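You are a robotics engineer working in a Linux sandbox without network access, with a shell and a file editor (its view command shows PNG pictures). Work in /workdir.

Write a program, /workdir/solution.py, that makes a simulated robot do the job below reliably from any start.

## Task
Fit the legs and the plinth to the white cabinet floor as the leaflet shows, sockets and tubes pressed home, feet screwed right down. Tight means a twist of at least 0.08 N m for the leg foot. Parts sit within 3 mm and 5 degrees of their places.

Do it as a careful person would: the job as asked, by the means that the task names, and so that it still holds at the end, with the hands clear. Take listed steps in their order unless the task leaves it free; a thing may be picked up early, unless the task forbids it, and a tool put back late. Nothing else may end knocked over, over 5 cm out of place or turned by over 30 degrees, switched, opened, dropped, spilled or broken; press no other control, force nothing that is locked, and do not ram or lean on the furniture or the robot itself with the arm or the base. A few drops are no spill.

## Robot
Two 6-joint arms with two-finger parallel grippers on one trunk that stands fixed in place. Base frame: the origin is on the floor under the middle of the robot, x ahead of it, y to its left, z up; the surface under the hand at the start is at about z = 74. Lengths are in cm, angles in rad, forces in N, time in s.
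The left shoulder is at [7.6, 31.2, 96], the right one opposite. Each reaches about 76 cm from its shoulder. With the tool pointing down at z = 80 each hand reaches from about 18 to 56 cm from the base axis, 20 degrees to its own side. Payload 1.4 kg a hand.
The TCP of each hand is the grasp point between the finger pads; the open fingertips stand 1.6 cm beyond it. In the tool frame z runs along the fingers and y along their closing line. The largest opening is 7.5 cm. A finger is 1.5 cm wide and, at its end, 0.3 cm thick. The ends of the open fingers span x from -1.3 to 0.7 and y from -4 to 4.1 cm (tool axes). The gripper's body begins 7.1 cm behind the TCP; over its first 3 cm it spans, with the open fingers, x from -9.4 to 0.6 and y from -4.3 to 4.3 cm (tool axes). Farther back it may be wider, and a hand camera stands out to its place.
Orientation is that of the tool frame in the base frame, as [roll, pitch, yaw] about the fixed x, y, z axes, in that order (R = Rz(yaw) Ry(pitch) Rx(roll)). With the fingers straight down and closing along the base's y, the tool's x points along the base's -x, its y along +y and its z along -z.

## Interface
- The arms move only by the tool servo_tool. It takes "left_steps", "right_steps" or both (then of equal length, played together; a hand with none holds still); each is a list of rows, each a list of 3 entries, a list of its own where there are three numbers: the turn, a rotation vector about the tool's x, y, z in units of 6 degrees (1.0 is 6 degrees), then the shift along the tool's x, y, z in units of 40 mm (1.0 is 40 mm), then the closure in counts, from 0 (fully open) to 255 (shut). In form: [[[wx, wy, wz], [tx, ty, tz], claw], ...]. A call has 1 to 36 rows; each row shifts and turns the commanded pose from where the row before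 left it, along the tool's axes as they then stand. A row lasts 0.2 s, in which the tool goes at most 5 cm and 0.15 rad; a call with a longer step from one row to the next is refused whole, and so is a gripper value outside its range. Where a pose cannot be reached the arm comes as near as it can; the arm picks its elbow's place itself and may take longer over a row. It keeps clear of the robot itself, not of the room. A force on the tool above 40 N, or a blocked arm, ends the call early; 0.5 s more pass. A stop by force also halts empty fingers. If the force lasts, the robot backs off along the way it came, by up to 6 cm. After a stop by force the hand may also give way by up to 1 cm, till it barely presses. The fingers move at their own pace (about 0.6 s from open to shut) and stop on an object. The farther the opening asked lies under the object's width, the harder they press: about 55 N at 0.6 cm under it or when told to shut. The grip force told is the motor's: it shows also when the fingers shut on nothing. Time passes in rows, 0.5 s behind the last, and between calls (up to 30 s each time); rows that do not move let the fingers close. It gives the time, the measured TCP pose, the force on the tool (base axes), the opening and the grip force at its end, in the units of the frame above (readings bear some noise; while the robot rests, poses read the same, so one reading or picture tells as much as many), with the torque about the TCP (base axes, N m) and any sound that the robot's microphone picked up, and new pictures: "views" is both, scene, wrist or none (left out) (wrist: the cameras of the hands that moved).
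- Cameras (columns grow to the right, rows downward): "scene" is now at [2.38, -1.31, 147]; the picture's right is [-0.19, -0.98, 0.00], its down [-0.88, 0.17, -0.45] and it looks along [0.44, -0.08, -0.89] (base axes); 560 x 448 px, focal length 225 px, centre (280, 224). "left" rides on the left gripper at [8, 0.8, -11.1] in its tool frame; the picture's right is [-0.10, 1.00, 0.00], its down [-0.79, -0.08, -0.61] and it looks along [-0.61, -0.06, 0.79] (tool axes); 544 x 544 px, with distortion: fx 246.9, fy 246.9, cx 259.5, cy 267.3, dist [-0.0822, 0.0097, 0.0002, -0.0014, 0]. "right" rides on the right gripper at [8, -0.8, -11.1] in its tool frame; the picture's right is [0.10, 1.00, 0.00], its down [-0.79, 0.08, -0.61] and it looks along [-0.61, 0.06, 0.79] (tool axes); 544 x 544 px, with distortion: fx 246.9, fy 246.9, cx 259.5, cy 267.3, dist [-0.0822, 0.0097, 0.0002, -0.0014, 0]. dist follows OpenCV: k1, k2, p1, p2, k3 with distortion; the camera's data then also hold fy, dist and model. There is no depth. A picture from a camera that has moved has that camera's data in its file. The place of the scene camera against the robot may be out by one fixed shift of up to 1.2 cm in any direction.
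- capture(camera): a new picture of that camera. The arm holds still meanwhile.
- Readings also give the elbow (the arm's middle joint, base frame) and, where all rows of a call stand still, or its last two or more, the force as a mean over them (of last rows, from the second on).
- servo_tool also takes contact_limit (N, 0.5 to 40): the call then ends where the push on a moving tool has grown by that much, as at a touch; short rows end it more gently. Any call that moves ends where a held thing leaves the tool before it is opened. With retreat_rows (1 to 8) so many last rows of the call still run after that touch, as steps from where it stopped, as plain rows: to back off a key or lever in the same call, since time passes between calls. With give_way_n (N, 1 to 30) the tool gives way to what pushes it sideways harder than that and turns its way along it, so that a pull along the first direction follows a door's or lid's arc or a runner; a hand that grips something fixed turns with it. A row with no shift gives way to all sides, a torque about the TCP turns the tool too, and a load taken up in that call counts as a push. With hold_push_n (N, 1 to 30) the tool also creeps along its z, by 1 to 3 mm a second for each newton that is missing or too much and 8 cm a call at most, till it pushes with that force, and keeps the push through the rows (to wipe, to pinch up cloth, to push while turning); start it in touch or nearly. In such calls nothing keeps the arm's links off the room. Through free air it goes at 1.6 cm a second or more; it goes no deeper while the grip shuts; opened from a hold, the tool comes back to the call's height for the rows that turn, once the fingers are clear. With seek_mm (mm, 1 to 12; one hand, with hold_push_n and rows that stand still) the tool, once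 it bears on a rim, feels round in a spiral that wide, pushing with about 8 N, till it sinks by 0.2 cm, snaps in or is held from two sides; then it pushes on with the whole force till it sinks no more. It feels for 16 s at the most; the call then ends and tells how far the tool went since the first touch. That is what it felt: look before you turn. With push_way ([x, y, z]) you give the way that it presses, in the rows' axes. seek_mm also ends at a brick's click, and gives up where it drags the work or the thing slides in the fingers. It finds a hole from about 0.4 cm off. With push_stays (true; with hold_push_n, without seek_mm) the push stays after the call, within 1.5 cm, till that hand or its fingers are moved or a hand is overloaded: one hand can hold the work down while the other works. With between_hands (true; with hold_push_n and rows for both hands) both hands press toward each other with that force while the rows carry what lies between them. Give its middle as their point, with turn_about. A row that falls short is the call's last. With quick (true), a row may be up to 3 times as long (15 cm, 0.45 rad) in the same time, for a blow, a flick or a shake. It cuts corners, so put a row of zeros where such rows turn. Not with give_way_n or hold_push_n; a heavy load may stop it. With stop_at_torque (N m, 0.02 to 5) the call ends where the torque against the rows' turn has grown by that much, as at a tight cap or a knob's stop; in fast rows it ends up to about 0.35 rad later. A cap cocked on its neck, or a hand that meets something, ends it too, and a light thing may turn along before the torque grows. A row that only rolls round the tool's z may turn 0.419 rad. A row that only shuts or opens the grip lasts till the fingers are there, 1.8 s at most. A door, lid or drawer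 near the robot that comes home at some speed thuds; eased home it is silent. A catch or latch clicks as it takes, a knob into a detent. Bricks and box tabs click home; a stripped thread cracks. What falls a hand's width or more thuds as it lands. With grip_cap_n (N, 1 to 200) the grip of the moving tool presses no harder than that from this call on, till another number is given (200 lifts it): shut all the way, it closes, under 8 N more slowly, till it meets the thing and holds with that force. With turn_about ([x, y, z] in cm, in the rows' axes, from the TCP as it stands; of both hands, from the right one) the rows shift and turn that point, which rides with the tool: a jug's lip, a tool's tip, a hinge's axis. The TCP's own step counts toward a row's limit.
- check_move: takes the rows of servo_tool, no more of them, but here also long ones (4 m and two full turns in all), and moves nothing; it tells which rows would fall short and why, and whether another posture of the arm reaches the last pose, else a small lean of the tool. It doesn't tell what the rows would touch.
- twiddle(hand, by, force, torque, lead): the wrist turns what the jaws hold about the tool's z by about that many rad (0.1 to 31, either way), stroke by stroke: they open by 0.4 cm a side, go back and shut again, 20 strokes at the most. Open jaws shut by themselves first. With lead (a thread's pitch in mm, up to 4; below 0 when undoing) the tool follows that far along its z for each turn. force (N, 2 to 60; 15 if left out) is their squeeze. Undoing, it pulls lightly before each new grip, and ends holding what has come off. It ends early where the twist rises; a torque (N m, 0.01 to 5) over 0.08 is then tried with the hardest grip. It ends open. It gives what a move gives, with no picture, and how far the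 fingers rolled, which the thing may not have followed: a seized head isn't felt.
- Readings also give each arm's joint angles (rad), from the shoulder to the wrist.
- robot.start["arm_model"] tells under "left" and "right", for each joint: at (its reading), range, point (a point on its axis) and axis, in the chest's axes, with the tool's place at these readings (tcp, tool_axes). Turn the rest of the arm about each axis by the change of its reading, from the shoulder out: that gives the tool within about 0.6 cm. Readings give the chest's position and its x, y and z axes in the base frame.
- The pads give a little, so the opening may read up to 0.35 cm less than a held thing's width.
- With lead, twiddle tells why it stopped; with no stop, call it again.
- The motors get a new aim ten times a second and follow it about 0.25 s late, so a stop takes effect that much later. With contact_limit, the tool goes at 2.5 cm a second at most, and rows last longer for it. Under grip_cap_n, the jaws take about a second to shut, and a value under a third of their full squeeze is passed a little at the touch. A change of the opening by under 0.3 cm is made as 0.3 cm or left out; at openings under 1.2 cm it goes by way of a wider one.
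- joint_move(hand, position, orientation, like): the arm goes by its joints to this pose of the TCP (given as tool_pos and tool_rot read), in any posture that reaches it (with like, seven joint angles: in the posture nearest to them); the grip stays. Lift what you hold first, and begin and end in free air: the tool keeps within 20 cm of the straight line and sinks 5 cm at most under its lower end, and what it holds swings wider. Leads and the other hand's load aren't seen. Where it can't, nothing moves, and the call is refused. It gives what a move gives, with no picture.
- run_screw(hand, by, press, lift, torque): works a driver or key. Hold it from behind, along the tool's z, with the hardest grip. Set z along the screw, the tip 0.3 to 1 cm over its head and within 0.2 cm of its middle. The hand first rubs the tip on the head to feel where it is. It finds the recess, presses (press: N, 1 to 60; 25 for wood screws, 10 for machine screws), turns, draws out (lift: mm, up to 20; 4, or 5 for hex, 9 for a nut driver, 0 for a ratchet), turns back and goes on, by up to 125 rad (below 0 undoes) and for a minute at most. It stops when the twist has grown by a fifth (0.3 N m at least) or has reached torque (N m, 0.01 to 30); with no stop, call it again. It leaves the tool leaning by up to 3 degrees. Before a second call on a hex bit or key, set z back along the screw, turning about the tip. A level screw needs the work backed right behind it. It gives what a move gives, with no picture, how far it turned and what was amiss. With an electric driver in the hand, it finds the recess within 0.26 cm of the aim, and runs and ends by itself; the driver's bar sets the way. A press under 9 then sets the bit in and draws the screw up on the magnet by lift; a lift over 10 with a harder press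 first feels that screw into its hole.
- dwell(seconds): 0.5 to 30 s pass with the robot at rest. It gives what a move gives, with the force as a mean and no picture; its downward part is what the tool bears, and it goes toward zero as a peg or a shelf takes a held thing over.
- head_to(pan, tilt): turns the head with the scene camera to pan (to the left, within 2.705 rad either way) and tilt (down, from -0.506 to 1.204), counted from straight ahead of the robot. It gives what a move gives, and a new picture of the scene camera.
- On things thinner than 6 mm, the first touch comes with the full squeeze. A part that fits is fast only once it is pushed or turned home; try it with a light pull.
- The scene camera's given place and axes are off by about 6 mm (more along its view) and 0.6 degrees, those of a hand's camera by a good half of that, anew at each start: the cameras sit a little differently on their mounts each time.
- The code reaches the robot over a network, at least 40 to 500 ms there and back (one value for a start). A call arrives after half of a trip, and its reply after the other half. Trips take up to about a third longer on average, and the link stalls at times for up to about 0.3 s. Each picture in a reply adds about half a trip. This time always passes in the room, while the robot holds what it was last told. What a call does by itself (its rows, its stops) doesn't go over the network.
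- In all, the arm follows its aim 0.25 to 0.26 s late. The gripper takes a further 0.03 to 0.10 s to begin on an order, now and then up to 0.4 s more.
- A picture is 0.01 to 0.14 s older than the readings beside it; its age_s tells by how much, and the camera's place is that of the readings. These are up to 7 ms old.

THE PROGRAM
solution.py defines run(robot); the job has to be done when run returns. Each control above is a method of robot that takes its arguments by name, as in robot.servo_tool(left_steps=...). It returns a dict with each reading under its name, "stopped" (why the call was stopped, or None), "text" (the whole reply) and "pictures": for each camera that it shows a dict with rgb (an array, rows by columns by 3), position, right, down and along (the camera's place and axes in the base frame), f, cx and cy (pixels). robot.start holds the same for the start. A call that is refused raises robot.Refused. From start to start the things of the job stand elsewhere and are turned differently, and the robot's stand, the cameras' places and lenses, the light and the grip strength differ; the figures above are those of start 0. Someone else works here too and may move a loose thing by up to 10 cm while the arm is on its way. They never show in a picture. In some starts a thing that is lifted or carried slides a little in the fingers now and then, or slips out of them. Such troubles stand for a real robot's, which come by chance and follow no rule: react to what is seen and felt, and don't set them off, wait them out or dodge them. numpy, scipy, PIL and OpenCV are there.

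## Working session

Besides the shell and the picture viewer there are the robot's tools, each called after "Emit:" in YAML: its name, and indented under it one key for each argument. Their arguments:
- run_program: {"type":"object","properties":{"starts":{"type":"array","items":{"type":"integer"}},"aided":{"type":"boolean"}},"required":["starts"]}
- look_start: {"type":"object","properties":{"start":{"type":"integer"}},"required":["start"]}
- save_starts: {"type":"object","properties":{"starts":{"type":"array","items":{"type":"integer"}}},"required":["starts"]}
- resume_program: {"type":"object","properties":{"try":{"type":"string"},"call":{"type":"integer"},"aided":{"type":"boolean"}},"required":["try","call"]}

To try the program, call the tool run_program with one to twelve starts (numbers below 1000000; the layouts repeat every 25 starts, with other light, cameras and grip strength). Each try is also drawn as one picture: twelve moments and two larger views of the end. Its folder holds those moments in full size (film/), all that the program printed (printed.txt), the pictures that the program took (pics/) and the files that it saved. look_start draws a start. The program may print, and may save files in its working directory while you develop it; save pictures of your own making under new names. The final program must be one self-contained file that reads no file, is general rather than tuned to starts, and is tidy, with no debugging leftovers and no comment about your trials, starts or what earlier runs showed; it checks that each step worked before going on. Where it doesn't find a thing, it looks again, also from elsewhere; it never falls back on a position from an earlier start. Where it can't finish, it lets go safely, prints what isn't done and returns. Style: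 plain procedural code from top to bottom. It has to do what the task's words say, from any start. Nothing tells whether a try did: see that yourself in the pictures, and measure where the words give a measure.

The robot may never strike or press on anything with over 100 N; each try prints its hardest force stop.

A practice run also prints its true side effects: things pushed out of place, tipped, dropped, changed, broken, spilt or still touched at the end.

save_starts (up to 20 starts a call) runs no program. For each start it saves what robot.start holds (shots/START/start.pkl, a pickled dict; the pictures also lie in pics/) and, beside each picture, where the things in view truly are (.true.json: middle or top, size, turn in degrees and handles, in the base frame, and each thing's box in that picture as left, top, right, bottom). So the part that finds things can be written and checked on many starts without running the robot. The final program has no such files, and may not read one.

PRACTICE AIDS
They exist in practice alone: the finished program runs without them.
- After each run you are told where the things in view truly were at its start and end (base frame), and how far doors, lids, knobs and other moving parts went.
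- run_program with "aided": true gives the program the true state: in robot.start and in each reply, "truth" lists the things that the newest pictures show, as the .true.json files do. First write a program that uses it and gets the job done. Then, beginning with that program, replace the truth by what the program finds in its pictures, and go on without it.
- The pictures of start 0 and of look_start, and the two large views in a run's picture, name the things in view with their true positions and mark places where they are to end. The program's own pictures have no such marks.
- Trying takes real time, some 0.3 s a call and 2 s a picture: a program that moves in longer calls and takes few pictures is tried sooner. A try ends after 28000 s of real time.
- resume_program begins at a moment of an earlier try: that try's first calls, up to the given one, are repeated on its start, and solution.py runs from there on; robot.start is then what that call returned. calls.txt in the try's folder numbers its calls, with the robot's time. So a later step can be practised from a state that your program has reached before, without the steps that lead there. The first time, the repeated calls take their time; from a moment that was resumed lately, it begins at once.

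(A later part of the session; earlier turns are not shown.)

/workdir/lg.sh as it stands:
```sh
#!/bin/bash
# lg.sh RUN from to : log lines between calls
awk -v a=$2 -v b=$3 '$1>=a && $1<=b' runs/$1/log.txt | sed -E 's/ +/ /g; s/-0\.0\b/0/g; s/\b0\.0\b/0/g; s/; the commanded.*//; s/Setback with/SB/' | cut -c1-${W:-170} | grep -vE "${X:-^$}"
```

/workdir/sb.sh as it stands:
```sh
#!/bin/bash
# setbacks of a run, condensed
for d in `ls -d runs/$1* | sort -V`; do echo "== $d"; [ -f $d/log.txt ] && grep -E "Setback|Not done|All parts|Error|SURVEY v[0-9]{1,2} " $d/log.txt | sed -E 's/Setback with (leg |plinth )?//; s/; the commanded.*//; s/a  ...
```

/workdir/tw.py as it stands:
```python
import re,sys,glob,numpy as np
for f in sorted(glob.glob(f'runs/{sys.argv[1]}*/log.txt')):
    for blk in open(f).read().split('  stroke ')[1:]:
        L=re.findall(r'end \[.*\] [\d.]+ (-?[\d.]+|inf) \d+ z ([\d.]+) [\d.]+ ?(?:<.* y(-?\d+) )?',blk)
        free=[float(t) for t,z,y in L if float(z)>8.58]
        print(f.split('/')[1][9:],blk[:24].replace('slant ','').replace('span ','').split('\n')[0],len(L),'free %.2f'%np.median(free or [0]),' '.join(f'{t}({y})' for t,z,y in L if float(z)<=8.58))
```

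Emit:
run_program:
  starts: [5,6,8,11,14,15,17,21,23,19]
  aided: true

```text
start 5: the program ran to its end; ended at 2255 s after 774 calls; force stops 0; side effects: none; picture: runs/032_start5/film.png
truly, at the start (base frame, cm): plinth clip middle [46.8, -32.1, 75.7], turned -156.0 degrees; plinth clip middle [56.6, -40.9, 75.7], turned 79.0 degrees; plinth board middle [44.0, -50.6, 78.9], turned -180.0 degrees; leg socket middle [28.0, 15.8, 75.6], turned -1.0 degrees; leg tube middle [62.7, 14.4, 75.6], turned 20.0 degrees; leg foot middle [62.8, -13.0, 75.7], turned -116.0 degrees; leg socket middle [30.0, 29.9, 75.6], turned -78.0 degrees; leg tube middle [51.5, 19.0, 78.2], turned -106.0 degrees; leg foot middle [29.0, -58.8, 75.7], turned 140.0 degrees; leg socket middle [40.8, 18.1, 75.6], turned 1.0 degrees; leg tube middle [58.7, 22.6, 75.6], turned 133.0 degrees; leg foot middle [27.2, -41.2, 75.7], turned 125.0 degrees; leg socket middle [46.8, 28.9, 75.6], turned -52.0 degrees; leg tube middle [63.4, 31.0, 75.6], turned 150.0 degrees; leg foot middle [38.2, -61.6, 75.7], turned 57.0 degrees; cabinet floor middle [44.5, -9.0, 74.9], turned -90.0 degrees
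truly, at the end (base frame, cm): plinth clip middle [50.3, 1.5, 79.7], turned -90.0 degrees; plinth clip middle [50.3, -19.5, 79.7], turned -90.0 degrees; plinth board middle [53.5, -9.1, 80.7], turned -90.0 degrees; leg socket middle [49.7, -19.5, 76.4], turned -180.0 degrees; leg tube middle [49.7, 1.5, 80.4], turned 76.0 degrees; leg foot middle [36.0, -19.5, 84.1], turned -116.0 degrees; leg socket middle [36.0, 1.5, 76.5], turned -90.0 degrees; leg tube middle [49.7, -19.5, 80.4], turned -81.0 degrees; leg foot middle [49.7, 1.5, 84.1], turned 137.0 degrees; leg socket middle [36.0, -19.5, 76.4], turned 0.0 degrees; leg tube middle [36.0, -19.5, 80.4], turned 137.0 degrees; leg foot middle [36.0, 1.5, 84.1], turned -15.0 degrees; leg socket middle [49.7, 1.5, 76.4], turned 90.0 degrees; leg tube middle [36.0, 1.5, 80.4], turned -69.0 degrees; leg foot middle [49.7, -19.5, 84.1], turned 147.0 degrees

start 6: the program ran to its end; ended at 2100 s after 626 calls; force stops 0; side effects: none; picture: runs/032_start6/film.png
truly, at the start (base frame, cm): plinth clip middle [50.2, -40.6, 75.7], turned 76.0 degrees; plinth clip middle [24.1, -41.0, 75.7], turned 151.0 degrees; plinth board middle [44.0, -55.6, 78.9], turned -180.0 degrees; leg socket middle [30.4, 11.6, 75.6], turned -171.0 degrees; leg tube middle [51.1, 6.3, 75.6], turned -23.0 degrees; leg foot middle [52.0, -48.6, 75.7], turned -127.0 degrees; leg socket middle [29.6, 20.4, 75.6], turned 27.0 degrees; leg tube middle [72.3, 5.2, 75.6], turned 165.0 degrees; leg foot middle [43.1, -65.6, 75.7], turned 130.0 degrees; leg socket middle [40.0, 8.8, 75.6], turned -107.0 degrees; leg tube middle [64.2, 19.4, 75.6], turned -59.0 degrees; leg foot middle [37.5, -51.0, 76.0], turned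 3.0 degrees; leg socket middle [39.3, 21.4, 75.6], turned -8.0 degrees; leg tube middle [49.1, 20.2, 75.6], turned 171.0 degrees; leg foot middle [26.2, -32.1, 75.7], turned -58.0 degrees; cabinet floor middle [44.5, -14.0, 74.9], turned -90.0 degrees
truly, at the end (base frame, cm): plinth clip middle [50.4, -3.5, 79.7], turned -90.0 degrees; plinth clip middle [50.3, -24.5, 79.7], turned -90.0 degrees; plinth board middle [53.5, -14.0, 80.7], turned -91.0 degrees; leg socket middle [49.6, -24.6, 76.4], turned 0.0 degrees; leg tube middle [49.6, -24.6, 80.4], turned -120.0 degrees; leg foot middle [49.6, -24.6, 84.1], turned -99.0 degrees; leg socket middle [35.9, -24.5, 76.4], turned 0.0 degrees; leg tube middle [36.0, -3.5, 80.4], turned -44.0 degrees; leg foot middle [49.7, -3.5, 84.2], turned 133.0 degrees; leg socket middle [49.7, -3.5, 76.5], turned 90.0 degrees; leg tube middle [49.7, -3.5, 80.4], turned -150.0 degrees; leg foot middle [36.0, -3.6, 84.2], turned -126.0 degrees; leg socket middle [36.0, -3.5, 76.5], turned 0.0 degrees; leg tube middle [35.9, -24.5, 80.4], turned -94.0 degrees; leg foot middle [35.9, -24.5, 84.1], turned -58.0 degrees

start 8: the program ran to its end; ended at 2113 s after 682 calls; force stops 1, the hardest at 46 N; side effects: none; picture: runs/032_start8/film.png
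truly, at the start (base frame, cm): plinth clip middle [63.1, -35.3, 75.7], turned 90.0 degrees; plinth clip middle [62.9, -26.3, 75.7], turned 127.0 degrees; plinth board middle [44.0, -45.6, 78.9], turned -180.0 degrees; leg socket middle [29.8, 17.3, 75.6], turned 36.0 degrees; leg tube middle [66.0, 16.1, 75.6], turned -74.0 degrees; leg foot middle [47.0, -39.8, 75.7], turned 53.0 degrees; leg socket middle [31.1, 31.5, 75.6], turned -39.0 degrees; leg tube middle [56.4, 22.4, 75.6], turned 90.0 degrees; leg foot middle [26.0, -24.4, 75.7], turned -161.0 degrees; leg socket middle [40.8, 15.6, 75.6], turned 10.0 degrees; leg tube middle [43.0, 24.6, 75.6], turned 27.0 degrees; leg foot middle [32.9, -41.7, 75.7], turned -25.0 degrees; leg socket middle [44.6, 40.6, 75.6], turned 50.0 degrees; leg tube middle [55.0, 31.7, 75.6], turned -173.0 degrees; leg foot middle [59.9, -52.2, 75.7], turned 155.0 degrees; cabinet floor middle [44.5, -4.0, 74.9], turned -90.0 degrees
truly, at the end (base frame, cm): plinth clip middle [50.4, 6.5, 79.7], turned -88.0 degrees; plinth clip middle [50.4, -14.5, 79.7], turned -90.0 degrees; plinth board middle [53.6, -3.9, 80.7], turned -90.0 degrees; leg socket middle [49.7, -14.5, 76.4], turned 180.0 degrees; leg tube middle [36.0, -14.5, 80.4], turned 70.0 degrees; leg foot middle [49.7, -14.5, 84.1], turned 168.0 degrees; leg socket middle [36.0, -14.5, 76.5], turned 180.0 degrees; leg tube middle [49.7, 6.5, 80.4], turned -132.0 degrees; leg foot middle [49.7, 6.5, 84.2], turned 79.0 degrees; leg socket middle [49.7, 6.5, 76.5], turned 0.0 degrees; leg tube middle [49.7, -14.5, 80.4], turned -89.0 degrees; leg foot middle [36.0, 6.5, 84.2], turned 70.0 degrees; leg socket middle [36.0, 6.5, 76.5], turned 0.0 degrees; leg tube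 middle [36.0, 6.5, 80.4], turned -31.0 degrees; leg foot middle [36.0, -14.5, 84.2], turned 83.0 degrees

start 11: the program ran to its end; ended at 2453 s after 875 calls; force stops 0; side effects: none; picture: runs/032_start11/film.png
truly, at the start (base frame, cm): plinth clip middle [56.5, -36.4, 75.7], turned 70.0 degrees; plinth clip middle [32.0, -29.4, 75.7], turned 28.0 degrees; plinth board middle [49.0, -45.6, 78.9], turned -180.0 degrees; leg socket middle [39.9, 25.9, 75.6], turned -52.0 degrees; leg tube middle [77.6, 21.1, 75.6], turned -9.0 degrees; leg foot middle [45.4, -28.6, 76.5], turned -90.0 degrees; leg socket middle [43.3, 42.8, 75.6], turned -140.0 degrees; leg tube middle [62.9, 21.1, 75.6], turned 125.0 degrees; leg foot middle [32.0, -38.2, 75.7], turned 61.0 degrees; leg socket middle [44.9, 16.4, 75.6], turned 16.0 degrees; leg tube middle [63.1, 31.3, 75.6], turned 113.0 degrees; leg foot middle [29.3, -12.4, 75.7], turned 157.0 degrees; leg socket middle [52.8, 35.4, 75.6], turned 112.0 degrees; leg tube middle [67.0, 42.3, 75.6], turned 148.0 degrees; leg foot middle [32.0, -21.6, 75.7], turned -76.0 degrees; cabinet floor middle [49.5, -4.0, 74.9], turned -90.0 degrees
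truly, at the end (base frame, cm): plinth clip middle [55.3, 6.5, 79.7], turned -90.0 degrees; plinth clip middle [55.3, -14.5, 79.7], turned -90.0 degrees; plinth board middle [58.4, -3.9, 80.7], turned -90.0 degrees; leg socket middle [41.0, 6.5, 76.5], turned -90.0 degrees; leg tube middle [54.7, 6.5, 80.4], turned 92.0 degrees; leg foot middle [40.9, 6.5, 84.2], turned 165.0 degrees; leg socket middle [41.0, -14.5, 76.5], turned 90.0 degrees; leg tube middle [54.7, -14.5, 80.4], turned -76.0 degrees; leg foot middle [41.0, -14.5, 84.2], turned -44.0 degrees; leg socket middle [54.7, -14.5, 76.4], turned 0.0 degrees; leg tube middle [41.0, -14.5, 80.4], turned 178.0 degrees; leg foot middle [54.7, 6.5, 84.2], turned 161.0 degrees; leg socket middle [54.7, 6.5, 76.5], turned 90.0 degrees; leg tube middle [40.9, 6.5, 80.4], turned -75.0 degrees; leg foot middle [54.7, -14.5, 84.1], turned -88.0 degrees

start 14: the program did not end by itself; ended at 115 s after 35 calls; force stops 0; side effects: none; picture: runs/032_start14/film.png
truly, at the start (base frame, cm): plinth clip middle [67.8, -16.4, 75.7], turned -8.0 degrees; plinth clip middle [55.4, -46.7, 75.7], turned 28.0 degrees; plinth board middle [49.0, -55.6, 78.9], turned -180.0 degrees; leg socket middle [33.3, 10.6, 75.6], turned 25.0 degrees; leg tube middle [53.0, 8.0, 75.6], turned -180.0 degrees; leg foot middle [63.3, -36.7, 75.7], turned 1.0 degrees; leg socket middle [39.7, 24.7, 75.6], turned 112.0 degrees; leg tube middle [57.6, 16.3, 78.2], turned -94.0 degrees; leg socket middle [42.7, 6.5, 75.6], turned -170.0 degrees; leg tube middle [64.6, 10.6, 75.6], turned -174.0 degrees; leg foot middle [31.4, -24.6, 75.7], turned 48.0 degrees; leg socket middle [51.8, 24.6, 75.6], turned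 33.0 degrees; leg tube middle [64.0, 22.1, 75.6], turned -71.0 degrees; leg foot middle [66.5, -46.8, 75.7], turned -14.0 degrees; cabinet floor middle [49.5, -14.0, 74.9], turned -90.0 degrees
truly, at the end (base frame, cm): plinth clip middle [67.8, -16.4, 75.7], turned -8.0 degrees; plinth clip middle [55.4, -46.7, 75.7], turned 28.0 degrees; plinth board middle [49.0, -55.6, 78.9], turned -180.0 degrees; leg socket middle [33.3, 10.6, 75.6], turned 25.0 degrees; leg tube middle [53.0, 8.0, 75.6], turned -180.0 degrees; leg foot middle [63.3, -36.7, 75.7], turned 1.0 degrees; leg socket middle [39.7, 24.7, 75.6], turned 112.0 degrees; leg tube middle [57.6, 16.3, 78.2], turned -94.0 degrees; leg foot middle [52.6, -66.0, 75.7], turned -92.0 degrees; leg socket middle [42.7, 6.5, 75.6], turned -170.0 degrees; leg tube middle [64.6, 10.6, 75.6], turned -174.0 degrees; leg foot middle [31.4, -24.6, 75.7], turned 48.0 degrees; leg socket middle [51.8, 24.6, 75.6], turned 33.0 degrees; leg tube middle [64.0, 22.1, 75.6], turned -71.0 degrees; leg foot middle [66.5, -46.8, 75.7], turned -14.0 degrees; cabinet floor middle [49.5, -14.0, 74.9], turned -90.0 degrees

start 15: the program ran to its end; ended at 2124 s after 703 calls; force stops 0; side effects: none; picture: runs/032_start15/film.png
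truly, at the start (base frame, cm): plinth clip middle [61.6, 1.6, 75.7], turned 169.0 degrees; plinth clip middle [54.1, -38.3, 75.7], turned 153.0 degrees; plinth board middle [44.0, -45.6, 78.9], turned -180.0 degrees; leg socket middle [33.6, 17.4, 75.6], turned -51.0 degrees; leg tube middle [50.8, 17.0, 75.6], turned 100.0 degrees; leg foot middle [48.9, -25.4, 75.7], turned 21.0 degrees; leg socket middle [35.5, 41.5, 75.6], turned 98.0 degrees; leg tube middle [63.3, 19.8, 78.2], turned -84.0 degrees; leg foot middle [60.0, -25.8, 75.7], turned -126.0 degrees; leg socket middle [42.3, 21.4, 75.6], turned -89.0 degrees; leg tube middle [63.0, 33.9, 75.6], turned -153.0 degrees; leg foot middle [27.1, -29.5, 75.7], turned -67.0 degrees; leg socket middle [37.8, 29.7, 75.6], turned -5.0 degrees; leg tube middle [51.8, 29.0, 75.6], turned 158.0 degrees; leg foot middle [46.1, -39.0, 75.7], turned -79.0 degrees; cabinet floor middle [44.5, -4.0, 74.9], turned -90.0 degrees
truly, at the end (base frame, cm): plinth clip middle [50.4, 6.5, 79.7], turned -89.0 degrees; plinth clip middle [50.4, -14.5, 79.7], turned -90.0 degrees; plinth board middle [53.5, -4.1, 80.7], turned -90.0 degrees; leg socket middle [49.7, -14.5, 76.4], turned -90.0 degrees; leg tube middle [49.7, 6.5, 80.4], turned -153.0 degrees; leg foot middle [49.7, -14.5, 84.1], turned -118.0 degrees; leg socket middle [36.0, -14.6, 76.5], turned 90.0 degrees; leg tube middle [49.7, -14.5, 80.4], turned -125.0 degrees; leg foot middle [49.7, 6.5, 84.1], turned -87.0 degrees; leg socket middle [49.7, 6.5, 76.4], turned 90.0 degrees; leg tube middle [36.0, 6.5, 80.4], turned -26.0 degrees; leg foot middle [36.0, 6.5, 84.1], turned -125.0 degrees; leg socket middle [36.0, 6.5, 76.5], turned 0.0 degrees; leg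 tube middle [36.0, -14.6, 80.5], turned -75.0 degrees; leg foot middle [36.1, -14.7, 84.2], turned -76.0 degrees

start 17: the program ran to its end; ended at 2638 s after 703 calls; force stops 0; side effects: none; picture: runs/032_start17/film.png
truly, at the start (base frame, cm): plinth clip middle [57.5, -40.6, 75.7], turned 138.0 degrees; plinth clip middle [69.1, -44.3, 75.7], turned -8.0 degrees; plinth board middle [49.0, -55.6, 78.9], turned -180.0 degrees; leg socket middle [39.3, 12.8, 75.6], turned -26.0 degrees; leg tube middle [59.8, 8.3, 75.6], turned 160.0 degrees; leg foot middle [31.6, -23.8, 75.7], turned 142.0 degrees; leg socket middle [34.4, 23.8, 75.6], turned 131.0 degrees; leg tube middle [68.7, 13.4, 78.2], turned -77.0 degrees; leg foot middle [51.5, -40.3, 75.7], turned 139.0 degrees; leg socket middle [48.7, 7.9, 75.6], turned -59.0 degrees; leg tube middle [65.9, 27.2, 75.6], turned 76.0 degrees; leg foot middle [39.8, -66.2, 75.7], turned -2.0 degrees; leg socket middle [56.5, 29.2, 75.6], turned -108.0 degrees; leg tube middle [43.0, 42.0, 75.6], turned -6.0 degrees; leg foot middle [31.3, -36.7, 75.7], turned -21.0 degrees; cabinet floor middle [49.5, -14.0, 74.9], turned -90.0 degrees
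truly, at the end (base frame, cm): plinth clip middle [57.5, -40.6, 75.7], turned 138.0 degrees; plinth clip middle [69.1, -44.3, 75.7], turned -8.0 degrees; plinth board middle [49.0, -55.6, 78.9], turned -180.0 degrees; leg socket middle [54.6, -24.4, 76.4], turned -90.0 degrees; leg tube middle [39.1, -31.0, 76.8], turned 157.0 degrees; leg foot middle [30.8, -24.7, 75.7], turned 149.0 degrees; leg socket middle [35.8, -19.6, 76.4], turned -5.0 degrees; leg tube middle [54.6, -24.4, 80.4], turned 41.0 degrees; leg foot middle [51.5, -40.3, 75.7], turned 139.0 degrees; leg socket middle [54.6, -3.4, 76.5], turned -90.0 degrees; leg tube middle [39.8, -24.5, 80.0], turned -143.0 degrees; leg socket middle [40.9, -3.5, 76.5], turned 0.0 degrees; leg tube middle [54.6, -3.5, 80.4], turned -150.0 degrees; leg foot middle [31.3, -36.7, 75.7], turned -21.0 degrees; cabinet floor middle [49.4, -13.9, 74.9], turned -90.0 degrees; leaflet middle [83.7, -14.5, 87.3], turned -109.0 degrees

start 21: the program ran to its end; ended at 2025 s after 691 calls; force stops 0; side effects: none; picture: runs/032_start21/film.png
truly, at the start (base frame, cm): plinth clip middle [40.9, -64.7, 75.7], turned -18.0 degrees; plinth clip middle [50.9, -42.6, 75.7], turned -106.0 degrees; plinth board middle [44.0, -55.6, 78.9], turned -180.0 degrees; leg socket middle [31.3, 15.5, 75.6], turned -114.0 degrees; leg tube middle [55.6, 8.5, 75.6], turned 148.0 degrees; leg foot middle [65.2, -46.8, 75.7], turned 177.0 degrees; leg socket middle [28.9, 25.9, 75.6], turned -164.0 degrees; leg tube middle [68.3, 11.6, 75.6], turned 155.0 degrees; leg foot middle [40.7, -32.9, 75.7], turned -42.0 degrees; leg socket middle [44.8, 8.5, 75.6], turned -130.0 degrees; leg tube middle [56.0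, 25.3, 75.6], turned 2.0 degrees; leg foot middle [26.0, -38.6, 75.7], turned -54.0 degrees; leg socket middle [46.3, 19.0, 75.6], turned 103.0 degrees; leg tube middle [51.3, 34.8, 75.6], turned -170.0 degrees; leg foot middle [54.9, -34.3, 75.7], turned 5.0 degrees; cabinet floor middle [44.5, -14.0, 74.9], turned -90.0 degrees
truly, at the end (base frame, cm): plinth clip middle [50.4, -3.6, 79.7], turned -90.0 degrees; plinth clip middle [50.3, -24.6, 79.7], turned -90.0 degrees; plinth board middle [53.6, -14.1, 80.7], turned -90.0 degrees; leg socket middle [49.6, -24.6, 76.4], turned 180.0 degrees; leg tube middle [35.9, -24.6, 80.4], turned -117.0 degrees; leg foot middle [49.6, -3.6, 84.2], turned -171.0 degrees; leg socket middle [35.9, -24.6, 76.5], turned 180.0 degrees; leg tube middle [36.0, -3.6, 80.4], turned -95.0 degrees; leg foot middle [35.9, -24.6, 84.2], turned -60.0 degrees; leg socket middle [49.7, -3.6, 76.5], turned -90.0 degrees; leg tube middle [49.6, -3.6, 80.4], turned 75.0 degrees; leg foot middle [36.0, -3.6, 84.2], turned -80.0 degrees; leg socket middle [36.0, -3.6, 76.5], turned 90.0 degrees; leg tube middle [49.6, -24.6, 80.4], turned -114.0 degrees; leg foot middle [49.6, -24.6, 84.1], turned 23.0 degrees

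start 23: the program ran to its end; ended at 2561 s after 801 calls; force stops 1, the hardest at 40 N; side effects: none; picture: runs/032_start23/film.png
truly, at the start (base frame, cm): plinth clip middle [62.6, -10.6, 75.7], turned 144.0 degrees; plinth clip middle [49.1, -36.8, 75.7], turned 20.0 degrees; plinth board middle [44.0, -55.6, 78.9], turned -180.0 degrees; leg socket middle [35.9, 10.0, 75.6], turned 161.0 degrees; leg tube middle [63.3, 3.1, 75.6], turned -87.0 degrees; leg foot middle [25.9, -30.5, 75.7], turned 110.0 degrees; leg socket middle [31.3, 19.2, 75.6], turned -92.0 degrees; leg tube middle [61.1, 14.7, 75.6], turned 129.0 degrees; leg foot middle [59.7, -43.0, 75.7], turned -97.0 degrees; leg socket middle [46.0, 9.9, 75.6], turned 69.0 degrees; leg tube middle [48.7, 22.7, 75.6], turned -56.0 degrees; leg foot middle [56.4, -35.8, 75.7], turned -97.0 degrees; leg socket middle [40.4, 24.4, 75.6], turned 178.0 degrees; leg tube middle [71.2, 22.0, 75.6], turned 147.0 degrees; leg foot middle [45.7, -67.1, 75.7], turned -159.0 degrees; cabinet floor middle [44.5, -14.0, 74.9], turned -90.0 degrees
truly, at the end (base frame, cm): plinth clip middle [50.4, -3.5, 79.7], turned -90.0 degrees; plinth clip middle [50.3, -24.5, 79.7], turned -90.0 degrees; plinth board middle [53.6, -13.8, 80.7], turned -90.0 degrees; leg socket middle [49.7, -24.5, 76.4], turned 90.0 degrees; leg tube middle [36.0, -3.5, 80.4], turned 33.0 degrees; leg foot middle [36.0, -24.5, 84.1], turned 102.0 degrees; leg socket middle [36.0, -24.5, 76.4], turned -90.0 degrees; leg tube middle [49.7, -3.5, 80.4], turned -169.0 degrees; leg foot middle [36.0, -3.5, 84.2], turned -101.0 degrees; leg socket middle [36.0, -3.5, 76.5], turned 0.0 degrees; leg tube middle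 [49.7, -24.5, 80.4], turned 128.0 degrees; leg foot middle [49.7, -3.5, 84.1], turned -102.0 degrees; leg socket middle [49.7, -3.5, 76.4], turned 90.0 degrees; leg tube middle [36.0, -24.5, 80.4], turned -83.0 degrees; leg foot middle [49.7, -24.5, 84.1], turned -152.0 degrees

start 19: the program ran to its end; ended at 3240 s after 1163 calls; force stops 1, the hardest at 40 N; side effects: none; picture: runs/032_start19/film.png
truly, at the start (base frame, cm): plinth clip middle [65.6, -37.7, 75.7], turned 1.0 degrees; plinth clip middle [79.5, -37.9, 75.7], turned 46.0 degrees; plinth board middle [54.0, -55.6, 78.9], turned -180.0 degrees; leg socket middle [40.3, 10.9, 75.6], turned -122.0 degrees; leg tube middle [69.9, 6.6, 75.6], turned 141.0 degrees; leg foot middle [51.3, -32.8, 75.7], turned -2.0 degrees; leg socket middle [42.3, 30.2, 75.6], turned -156.0 degrees; leg tube middle [62.0, 16.6, 78.2], turned -90.0 degrees; leg foot middle [34.0, -12.1, 75.7], turned -115.0 degrees; leg socket middle [53.5, 9.1, 75.6], turned 66.0 degrees; leg tube middle [61.1, 28.9, 75.6], turned -79.0 degrees; leg foot middle [34.3, -32.6, 75.7], turned 134.0 degrees; leg socket middle [53.4, 21.4, 75.6], turned 69.0 degrees; leg tube middle [80.5, 28.1, 75.6], turned 48.0 degrees; leg foot middle [35.2, -44.8, 75.7], turned 90.0 degrees
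truly, at the end (base frame, cm): plinth clip middle [60.2, -24.5, 79.7], turned -90.0 degrees; plinth clip middle [60.3, -3.5, 79.7], turned -90.0 degrees; plinth board middle [63.4, -13.9, 80.7], turned -90.0 degrees; leg socket middle [59.7, -24.5, 76.5], turned 180.0 degrees; leg tube middle [46.0, -24.5, 80.4], turned -96.0 degrees; leg foot middle [46.0, -3.4, 84.2], turned 0.0 degrees; leg socket middle [46.0, -24.5, 76.5], turned 90.0 degrees; leg tube middle [59.7, -24.5, 80.4], turned -73.0 degrees; leg foot middle [46.0, -24.5, 84.2], turned -17.0 degrees; leg socket middle [59.7, -3.5, 76.5], turned 90.0 degrees; leg tube middle [59.7, -3.5, 80.4], turned 163.0 degrees; leg foot middle [59.7, -24.5, 84.2], turned 142.0 degrees; leg socket middle [46.0, -3.5, 76.5], turned 0.0 degrees; leg tube middle [46.0, -3.4, 80.4], turned -33.0 degrees; leg foot middle [59.7, -3.5, 84.2], turned 124.0 degrees
```

```bash
cd /workdir && ./sb.sh 032 | cut -c1-220; tail -20 runs/032_start14/printed.txt; python3 tw.py 032
```

```text
== runs/032_start5
 39 128 SURVEY v18 [4, 4, 2, 4, 1] mouth [1.75 2.32 1.07 3.49]
 95 274 socket 3: the leg socket is not where it was
 101 288 SURVEY v28 [2, 4, 2, 4, 1] mouth [1.75 2.32 1.07 3.49]
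 201 525 tube 1: the leg tube has not gone home
 752 2197 board 1: the plinth does not hang in its place
 774 2255 All parts are fitted.
== runs/032_start6
 41 144 SURVEY v19 [4, 4, 2, 4, 1] mouth [4.19 4.25 2.77 1.63]
 626 2099 All parts are fitted.
== runs/032_start8
 41 162 SURVEY v19 [4, 4, 2, 4, 1] mouth [1.79 1.32 3.75 2.46]
 537 1640 foot 4: a move was stopped in row 12 (right hand): the force on the tool passed its limit at 46 N (the readings are from after the stop)
 624 1937 board 1: the plinth board is not where it was
 682 2113 All parts are fitted.
== runs/032_start11
 39 151 SURVEY v18 [4, 4, 2, 4, 1] mouth [2.59 0.68 3.21 0.76]
 300 762 tube 3: the leg tube does not go onto its seat
 345 881 tube 4: the leg tube is not where it was
 357 916 SURVEY v61 [0, 1, 2, 4, 1] mouth [-1.87]
 875 2453 All parts are fitted.
== runs/032_start14
== runs/032_start15
 41 147 SURVEY v19 [4, 4, 2, 4, 1] mouth [2.4 1.44 1.46 3.77]
 88 277 socket 3: the leg socket is not where it was
 96 298 SURVEY v29 [2, 4, 2, 4, 1] mouth [2.4 1.44 1.46 3.77]
 195 551 tube 3: the leg tube does not sit on its seat
 555 1639 foot 4: the fingers missed the leg foot
 576 1699 foot 4: the leg foot is not where it was
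 703 2124 All parts are fitted.
== runs/032_start17
 46 177 SURVEY v20 [4, 4, 2, 4, 1] mouth [1.29 1.56 4.45 2. ]
 50 198 socket 1: the leg socket is not where it was
 59 233 SURVEY v24 [4, 4, 2, 4, 1] mouth [1.29 1.56 4.45 2. ]
 220 725 tube 3: the leg tube has not gone home
 234 786 SURVEY v56 [0, 1, 2, 4, 1] mouth [1.29]
 255 888 SURVEY v65 [0, 1, 2, 4, 1] mouth [1.47]
 397 1285 tube 3: the leg tube does not go onto its seat
 418 1372 SURVEY v82 [1, 2, 2, 4, 1] mouth [-3.95 -0. ]
 437 1435 tube 3: the leg tube does not sit on its seat
 453 1498 SURVEY v91 [1, 1, 2, 4, 1] mouth [0.]
 495 1692 tube 3: the leg tube is not where it was
 527 1800 tube 3: the leg tube does not sit on its seat
 574 2049 tube 3: the fingers missed the leg tube
 632 2297 tube 3: the leg tube does not sit on its seat
 669 2487 tube 3: the leg tube is not where it was
 703 2637 tube 3: the leg tube does not sit on its seat
 if DEV.calls > DEV.limit or DEV.setbacks > DEV.most: raise RuntimeError('dev limit')
 RuntimeError: dev limit
== runs/032_start19
 41 128 SURVEY v19 [4, 4, 2, 4, 1] mouth [2.59 2.16 2.66 6.6 ]
 230 643 SURVEY v54 [0, 1, 2, 4, 1] mouth [-3.37]
 253 713 SURVEY v62 [0, 1, 2, 4, 1] mouth [2.88]
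 275 778 SURVEY v70 [0, 1, 2, 4, 1] mouth [-2.68]
 295 840 SURVEY v77 [0, 1, 2, 4, 1] mouth [3.45]
 314 903 SURVEY v83 [0, 1, 2, 4, 1] mouth [3.16]
 428 1133 tube 4: the leg tube does not go onto its seat
 436 1153 tube 4: a move was stopped in row 1 (left hand): the force on the tool passed its limit at 40 N (the readings are from after the stop)
 440 1163 tube 4: the leg tube is not where it was
 452 1193 SURVEY v98 [0, 1, 2, 4, 1] mouth [-2.19]
 1120 3119 board 1: a pose is out of reach
 1130 3138 board 1: the plinth is not where it should be
 1163 3240 All parts are fitted.
== runs/032_start21
 37 119 SURVEY v17 [4, 4, 2, 4, 1] mouth [2.47 2.3 4.39 1.48]
 255 682 tube 4: a move was stopped in row 5 (right hand): the held thing left the tool
 269 731 SURVEY v53 [0, 1, 2, 4, 1] mouth [4.06]
 691 2025 All parts are fitted.
== runs/032_start23
 47 158 SURVEY v21 [4, 4, 2, 3, 1] mouth [-0.14 3.08 -0.13 2.06]
 321 910 tube 4: the leg tube does not go onto its seat
 329 932 tube 4: a move was stopped in row 2 (left hand): the force on the tool passed its limit at 40 N (the readings are from after the stop)
 333 942 tube 4: the leg tube is not where it was
 343 978 SURVEY v62 [0, 1, 2, 3, 1] mouth [-3.96]
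 367 1100 SURVEY v72 [0, 1, 4, 4, 1] mouth [-3.96]
 743 2373 board 1: the plinth board is not where it was
 801 2561 All parts are fitted.
11 right 30 130 12 free 0.10 0.13(54) 0.26(-75) 0.3(-88)
11 left 40 130 15 free 0.11 0.12(-55) 0.16(175) 0.21(161) 0.25(161) 0.29(161) 0.32(161)
11 right 0 190 10 free 0.10 0.13(-44) 0.29(-44) 0.3(-44)
11 left 0 190 11 free 0.09 0.12(-81) 0.09(165) 0.23(165) 0.32(165) 0.32(165)
15 right 10 190 9 free 0.09 0.17(-7) 0.33(-118) 0.45(-118)
15 left 30 130 13 free 0.08 0.05(55) 0.18(-75) 0.32(-87) 0.4(-87)
15 right 0 190 11 free 0.10 0.27(-76) 0.31(-76)
15 left 0 190 10 free 0.08 0.08(-14) 0.36(-125) 0.23(-125) 0.32(-125)
19 right 40 110 16 free 0.10 0.09(-95) 0.1(156) 0.22(142) 0.26(142) 0.26(142)
19 right 45 70 24 free 0.13 0.1(-124) 0.09(166) 0.2(124) 0.29(124) 0.27(124) 0.37(124)
19 right 5 190 11 free 0.11 0.13(95) 0.22(-17) 0.25(-17) 0.39(-17) 0.32(-17)
19 right 20 150 13 free 0.08 0.13(93) 0.24(0) 0.2(0) 0.32(0) 0.36(0)
21 right 5 190 9 free 0.09 0.09(134) 0.42(23) 0.44(23)
21 right 30 120 13 free 0.08 0.07(-48) 0.24(-167) 0.32(-171)
21 right 0 190 10 free 0.10 0.1(53) 0.45(-60) 0.25(-60) 0.41(-60)
21 right 0 190 9 free 0.09 0.1(31) 0.46(-80) 0.48(-80)
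23 right 10 190 9 free 0.10 0.12(-41) 0.56(-152) 0.54(-152)
23 right 35 120 13 free 0.11 0.11(16) 0.45(-102) 0.36(-102)
23 right 0 190 9 free 0.09 0.49(102) 0.44(102)
23 right 5 190 10 free 0.11 0.12(8) 0.27(-101) 0.22(-101) 0.45(-101)
5 right 5 190 9 free 0.10 0.14(-102) 0.3(147) 0.41(147)
5 right 35 120 14 free 0.13 0.13(-90) 0.2(150) 0.38(137) 0.45(136)
5 right 0 190 9 free 0.08 0.09(-4) 0.38(-116) 0.38(-116)
5 right 0 190 9 free 0.10 0.06(98) 0.37(-15) 0.38(-15)
6 right 5 190 9 free 0.12 0.14(12) 0.4(-99) 0.45(-99)
6 right 35 140 12 free 0.09 0.08(-45) 0.15(175) 0.54(133) 0.44(133)
6 right 0 190 9 free 0.11 0.09(54) 0.44(-58) 0.53(-58)
6 right 0 190 11 free 0.12 0.09(-14) 0.16(-126) 0.23(-126) 0.4(-126) 0.31(-126)
8 right 5 190 9 free 0.11 0.11(-81) 0.38(168) 0.58(168)
8 left 30 140 12 free 0.09 0.1(-101) 0.1(119) 0.48(79) 0.53(79)
8 right 0 190 9 free 0.11 0.1(-163) 0.39(83) 0.39(83)
8 left 0 190 9 free 0.08 0.05(-177) 0.48(70) 0.34(70)
```

```bash
cd /workdir && ls -la runs/032_start14 | head -40; cat runs/032_start14/printed.txt; cat runs/032_start14/log.txt; tail -5 runs/032_start14/calls.txt | cut -c1-200; free -m; cat /sys/fs/cgroup/memory.max /sys/fs/cgroup/memory.events /sys/fs/cgroup/memory.peak 2>/dev/null; df -h /workdir | tail -1; for s in 5 6 8 11 15 17 19 21 23; do stat -c "%n %y" runs/032_start$s/v000.pkl runs/032_start$s/log.txt | cut -c1-50 | tr '\n' ' '; echo; done
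```

```text
total 25216
drwxr-xr-x  4 agent agent    4096 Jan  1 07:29 .
drwxr-xr-x 97 agent agent    4096 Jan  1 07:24 ..
-rw-r--r--  1 agent agent     711 Jan  1  1970 calls.txt
drwxr-xr-x  2 agent agent    4096 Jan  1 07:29 film
-rw-r--r--  1 agent agent 1283865 Jan  1  1970 film.png
drwxr-xr-x  2 agent agent    4096 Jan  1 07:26 pics
-rw-r--r--  1 agent agent       0 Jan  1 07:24 printed.txt
-rw-r--r--  1 agent agent  129090 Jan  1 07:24 solution.py
-rw-r--r--  1 agent agent  105090 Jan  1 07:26 trace.pk
-rw-r--r--  1 agent agent  781121 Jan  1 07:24 v000.pkl
-rw-r--r--  1 agent agent  914535 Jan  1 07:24 v001.pkl
-rw-r--r--  1 agent agent  914588 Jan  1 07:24 v002.pkl
-rw-r--r--  1 agent agent  914584 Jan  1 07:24 v003.pkl
-rw-r--r--  1 agent agent  914580 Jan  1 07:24 v004.pkl
-rw-r--r--  1 agent agent 1210929 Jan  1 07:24 v005.pkl
-rw-r--r--  1 agent agent 1210967 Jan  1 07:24 v006.pkl
-rw-r--r--  1 agent agent 1210970 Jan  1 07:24 v007.pkl
-rw-r--r--  1 agent agent 1210967 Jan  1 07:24 v008.pkl
-rw-r--r--  1 agent agent 1870959 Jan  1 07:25 v009.pkl
-rw-r--r--  1 agent agent 1870956 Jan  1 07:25 v010.pkl
-rw-r--r--  1 agent agent 1871092 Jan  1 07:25 v011.pkl
-rw-r--r--  1 agent agent 1871084 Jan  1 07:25 v012.pkl
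-rw-r--r--  1 agent agent 1870948 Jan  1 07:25 v013.pkl
-rw-r--r--  1 agent agent 1870957 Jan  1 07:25 v014.pkl
-rw-r--r--  1 agent agent 1871078 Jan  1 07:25 v015.pkl
-rw-r--r--  1 agent agent 1871082 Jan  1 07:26 v016.pkl
31 104.4 s servo_tool
32 105.4 s joint_move
33 109.4 s servo_tool
34 110.4 s joint_move
35 115.0 s servo_tool
               total        used        free      shared  buff/cache   available
Mem:            3984         345        3672          13         181        3639
Swap:              0           0           0
/dev/vda        252G   20G   63G  24% /
runs/032_start5/v000.pkl 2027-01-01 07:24:40.88920 runs/032_start5/log.txt 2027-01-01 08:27:47.190302 
runs/032_start6/v000.pkl 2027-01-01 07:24:39.62127 runs/032_start6/log.txt 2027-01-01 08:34:00.878317 
runs/032_start8/v000.pkl 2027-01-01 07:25:00.44614 runs/032_start8/log.txt 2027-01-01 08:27:01.198300 
runs/032_start11/v000.pkl 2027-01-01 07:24:59.1231 runs/032_start11/log.txt 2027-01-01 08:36:27.41432 
runs/032_start15/v000.pkl 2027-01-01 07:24:15.6398 runs/032_start15/log.txt 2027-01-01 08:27:24.87030 
runs/032_start17/v000.pkl 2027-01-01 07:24:39.0014 runs/032_start17/log.txt 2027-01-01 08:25:52.91029 
runs/032_start19/v000.pkl 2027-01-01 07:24:15.6492 runs/032_start19/log.txt 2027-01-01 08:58:06.99837 
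runs/032_start21/v000.pkl 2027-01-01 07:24:16.0702 runs/032_start21/log.txt 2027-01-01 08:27:30.26230 
runs/032_start23/v000.pkl 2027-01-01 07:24:38.0273 runs/032_start23/log.txt 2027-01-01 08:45:43.94234 cat: runs/032_start14/log.txt: No such file or directory
```

```bash
cd /workdir && W=200 ./lg.sh 032_start17 185 440 | cut -c1-200 | head -120
```

```text
 185 623 land [0. 0.] [0.8 2.3] [-2.5 -1.0 -15.1 | -1.2 1.5 -0.6] 
 186 625 10N [-1.9 -0.7 1.4 | -0.5 0.6 -0.5] 13.0 3.1
 187 627 16N [-1.9 -0.9 0.7 | 0 0.2 -0.1] snap 17.4 3.1
 190 634 SET leg tube 1 fast True v47 0.80 [0.3 -0.1 -2.2 | 0.2 -0.1 0] <1.0 0 0 y-150 t0/0>
 190 634 take leg tube [16. 41. 2.] left slant 35 moves 1 cost 17
 192 644 close v48 0.79 cover 0.93 cal 0 0.00 0 [1.5 1.4 0 | 0 0 0.1] <-0.4 -0.6 -0.1 y76 t90/90>
 196 656 shut 3.06 [1.9 -0.2 5.6 | 0 -0.8 0]
 199 669 in hand v49 cal 0 0.74 8 still 0.34 [2.0 -2.9 -1.1 | 0 0 -0.4] <2.3 -2.6 2.6 y130 t1/1> slid 0.58 [0.6 -0.4 -5.0 | 7.2 3.9 1.2] <3.8 -5.3 -1.6 y130 t1/8>
 199 669 hover slant 55 v49 q [-0.99 0.88 -0.32 0.04 -0.07 -0.01]
 202 677 land [0. 0.] [0.2 0.5] [-1.8 2.0 -8.5 | 0.3 0 -0.2] 
 203 679 10N [-2.5 1.1 8.8 | -0.5 -0.5 -0.3] 14.8 3.02
 204 681 16N [-2.1 1.6 8.9 | -0.4 -0.6 -0.2] 17.7 3.02
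 205 683 20N [-2.1 1.2 9.0 | -0.5 -0.6 -0.3] 18.1 3.02
 206 684 24N [-1.5 1.5 9.0 | -0.5 -0.6 -0.2] 18.1 3.02
 209 692 SET leg tube 2 fast False v50 0.64 [-0.6 -0.3 4.5 | -0.7 -0.5 0] <4.0 -6.0 -10.0 y130 t11/0>
 214 710 tips slant 0 mouth 0.5
 217 719 6N [3.5 0.9 7.1 | 0.3 -1.0 -0.2] 12.5 2.56
 218 720 14N [13.2 0 5.3 | -0.2 -2.8 -0.2] 14.9 2.56
 220 725 SET leg tube 2 fast False v52 0.42 [-0.6 0 10.8 | -4.4 -0.2 1.7] <-2.0 -5.0 -9.0 y132 t9/0>
 220 725 SB leg tube 3: the leg tube has not gone home
 228 757 SET leg tube 2 fast False v54 0.43 [-0.1 -0.1 11.6 | -3.2 -1.7 0.2] <-2.0 -5.0 -9.0 y132 t9/0>
 234 786 SURVEY v56 [0, 1, 2, 4, 1] mouth [1.29] [('blo', -8.0, -28.0), ('lea', 26.0, 2.0), ('rac', 0, -42.0)] [-21.57 -65.12]
 253 865 closer [[6, 24, 2]]
 255 888 SURVEY v65 [0, 1, 2, 4, 1] mouth [1.47] [('blo', -8.0, -28.0), ('lea', 26.0, 2.0), ('rac', 0, -42.0)] [-21.57 -65.12]
 255 888 take leg tube [10. 22. 2.] left slant 25 moves 2 cost 21
 257 894 close v66 0.71 cover 0.87 cal 0 0.75 2 [-0.5 0.8 -0.1 | 0 0 0.1] <0.5 -0.1 -0.1 y160 t90/90>
 260 904 shut 3.1 [2.8 -0.4 5.8 | -0.1 -0.6 0.2]
 263 912 in hand v67 cal 0 0.80 1 still 0.70 [-0.1 -1.4 -0.5 | 0 0 0] <0.7 -2.6 -0.5 y-162 t90/90> slid 0.74 [0 -1.8 -0.6 | 0.4 1.1 -0.3] <0.6 -3.0 -0.9 y-162 t90/90>
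 267 924 take leg tube [-6. 36. 2.] right slant 45 moves 1 cost 11
 271 943 close v68 0.80 cover 0.75 cal 0 0.00 0 [1.6 3.7 -0.1 | 0 0 0] <-0.4 -0.3 -0.1 y0 t90/90>
 274 952 shut 3.06 [-0.2 -1.2 -2.8 | -0.5 0 -0.1]
 277 963 in hand v69 cal 0 0.81 13 still 0.73 [0.4 -0.1 0.5 | 0 0 0] <0.5 0.4 1.6 y112 t6/5> slid 0.81 [0.3 0.3 -0.9 | 0.7 0.2 0.3] <0.6 0.4 0.1 y112 t6/5>
 277 963 hover slant 45 v69 q [ 0.63 0.44 0.44 0.65 -0.79 -1.45]
 281 976 land [0. 0.] [21.8 13.7] [29.6 15.2 4.8 | -2.2 -2.3 1.6] 
 286 989 land [0. 0.] [24.6 8.4] [36.4 5.3 3.4 | -2.5 -2.5 1.0] 
 291 1004 land [0. 0.] [23.6 7.9] [33.2 7.5 3.4 | -2.7 -2.1 1.3] 
 296 1018 land [0. 0.] [23. 7.9] [30.6 5.4 4.5 | -2.6 -2.0 1.2] 
 298 1022 in hand v70 cal 0 0.81 3 still 0.65 [0 0.3 0.4 | 0 0 0] <0.5 0.7 1.7 y111 t3/4> slid 0.73 [-0.1 0.7 0 | 0.5 0.1 -0.1] <0.4 0.8 1.2 y111 t3/4>
 302 1035 land [0. 0.] [21.4 5. ] [30.1 3.2 5.0 | -2.0 -2.4 0.8] 
 307 1049 land [0. 0.] [18.5 -1.9] [30.8 -5.2 7.3 | -2.7 -2.4 1.0] 
 312 1063 land [0. 0.] [16.7 -2.8] [33.7 -1.6 8.6 | -2.6 -3.6 1.1] 
 317 1077 land [0. 0.] [17.5 -2.4] [32.3 -5.6 8.3 | -3.0 -3.3 1.1] 
 319 1081 in hand v71 cal 0 0.79 3 still 0.57 [0 -0.7 -1.4 | 0 0 0] <0 0.1 -1.1 y110 t6/5> slid 0.73 [1.0 -1.6 -0.9 | -1.0 -0.5 0.4] <0.5 -0.1 -0.7 y110 t6/6>
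 323 1094 land [0. 0.] [16.3 -0.5] [31.3 -2.5 7.5 | -2.5 -3.0 0.7] 
 328 1108 land [0. 0.] [15.5 -0.2] [30.6 -3.8 7.6 | -2.8 -2.7 0.8] 
 333 1122 land [0. 0.] [11.4 -6.2] [22.4 -11.4 7.4 | -2.8 -2.2 0.4] 
 337 1132 land [0. 0.] [ 2.5 -4.9] [6.4 -13.3 8.1 | -4.1 -1.5 1.0] 
 339 1136 in hand v72 cal 0 0.78 4 still 0.55 [-1.1 1.6 0.2 | 0 0 -0.2] <-3.5 7.2 -2.4 y107 t18/5> slid 0.64 [-0.5 -0.4 1.3 | -1.4 -1.1 -5.9] <-3.3 6.4 -1.4 y107 t18/7>
 342 1144 land [0. 0.] [-3.4 -8.9] [8.9 -11.9 5.5 | -1.4 -3.6 -0.5] 
 346 1154 land [0. 0.] [-1.9 -6.3] [6.7 -12.6 6.7 | -2.5 -3.3 -0.6] 
 350 1163 land [0. 0.] [ 1.9 -4.4] [8.3 -11.9 7.5 | -2.3 -2.8 -0.9] 
 354 1173 land [0. 0.] [ 3.3 -2.2] [13.5 -9.9 4.7 | -1.9 -3.1 -0.6] 
 356 1178 in hand v73 cal 0 0.75 2 still 0.68 [0.1 -0.3 -0.5 | 0 0 0] <-3.8 6.5 -1.5 y110 t16/4> slid 0.79 [0.8 -1.2 0 | -0.7 -0.5 -1.3] <-3.4 6.2 -1.2 y110 t16/5>
 360 1189 land [0. 0.] [-0.9 -5.2] [8.9 -11.2 6.6 | -1.8 -3.3 -0.7] 
 364 1199 land [0. 0.] [-5.3 -7.1] [7.1 -17.8 5.9 | -2.1 -3.6 -1.6] 
 369 1212 land [0. 0.] [-0.5 -5.7] [9.2 -16.0 5.6 | -2.1 -3.3 -1.6] 
 374 1225 land [0. 0.] [-2.4 -6.8] [5.1 -18.7 6.5 | -2.6 -3.1 -1.6] 
 376 1230 in hand v74 cal 0 0.82 4 still 0.73 [-0.1 0.1 -0.4 | 0 0 0] <-4.1 6.4 -1.3 y110 t18/5> slid 0.75 [0 -0.1 -0.7 | -0.1 -0.1 -0.5] <-4.1 6.3 -1.6 y110 t18/5>
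 380 1242 land [0. 0.] [ 5.3 -1.1] [11.4 -11.9 5.9 | -2.3 -2.8 -1.3] 
 385 1255 land [0. 0.] [ 0. -1.7] [6.6 -13.4 6.1 | -2.0 -2.9 -1.6] 
 390 1268 land [0. 0.] [2.8 0.1] [10.7 -10.9 5.5 | -1.6 -2.9 -1.6] 
 395 1280 land [0. 0.] [2.5 0.4] [10.1 -12.1 5.8 | -2.4 -3.3 -1.6] 
 397 1285 in hand v75 cal 0 0.79 1 still 0.63 [-0.1 0.3 -1.2 | 0 0 0] <-6.7 9.3 -3.7 y107 t23/5> slid 0.67 [-0.1 0.1 -2.0 | 0 0 -0.3] <-6.6 9.2 -4.6 y107 t23/5>
 397 1285 SB leg tube 3: the leg tube does not go onto its seat
 400 1296 heard: pop
 400 1296 in hand v76 cal 2 0.63 2 still 0.68 [0.9 0.1 -0.3 | 0.1 0 0] <4.2 0.7 12.7 y-32 t73/91> slid 0.71 [1.6 0 -0.6 | 0.2 0.1 -0.1] <4.9 0.6 12.6 y-32 t73/91>
 409 1326 SET leg tube 2 fast False v78 0.10 [0.4 -0.5 10.3 | 0 2.0 0.2] <72.0 -34.0 36.0 y124 t109/0>
 413 1341 closer [[-16, -7, 2], [-10, -1, 3]]
 418 1372 guess BAD True [-17. -6. 2.] leg tube 109 [-1.7 0.9 -1.2] pk0.75 tube90 25/23 e13 | clip90 15/12 e15 | socket117 12/19 e6
 418 1372 SURVEY v82 [1, 2, 2, 4, 1] mouth [-3.95 -0. ] [('blo', -8.0, -28.0), ('lea', 26.0, 2.0), ('rac', 0, -42.0)] [-21.57 -65.12]
 418 1372 take leg tube [-6. -0. 3.] right slant 45 moves 1 cost 11
 421 1390 close v83 0.73 cover 0.88 cal 0 0.71 1 [0.1 -0.4 -0.1 | 0 0 -0.6] <1.1 0.1 -0.2 y-83 t90/90>
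 424 1400 shut 3.06 [0.1 -0.3 0.9 | 0.1 -0.3 -0.2]
 427 1413 in hand v84 cal 0 0.78 1 still 0.85 [0.2 0.2 -1.1 | 0 0 0] <0.8 -0.8 -1.2 y-155 t1/1> slid 0.93 [0.4 0.6 -1.1 | 0.3 -0.3 -0.2] <0.8 -0.7 -1.2 y-155 t1/1>
 427 1413 hover slant 46 v84 q [-0.29 0.39 0.57 0.58 0.8 1.5 ]
 430 1420 land [0. 0.] [ 0.8 -0.5] [-3.3 -1.6 -14.2 | -0.8 1.2 0.1] 
 431 1422 10N [-5.0 -2.1 -4.3 | -1.2 1.0 0.2] 10.8 3.06
 432 1424 16N [-5.8 -3.0 -3.9 | -0.7 0.1 -0.1] 9.5 3.06
 433 1426 20N [-6.2 -3.0 -3.5 | -0.7 -0.1 0.1] 11.2 3.06
 434 1428 24N [-6.2 -3.2 -3.6 | -0.7 -0.1 0.1] 14.3 3.06
 437 1435 SET leg tube 2 fast False v85 0.32 [-2.1 1.5 12.0 | -0.9 -0.7 -0.4] <8.0 3.0 4.0 y-155 t0/0>
 437 1435 SB leg tube 3: the leg tube does not sit on its seat
```

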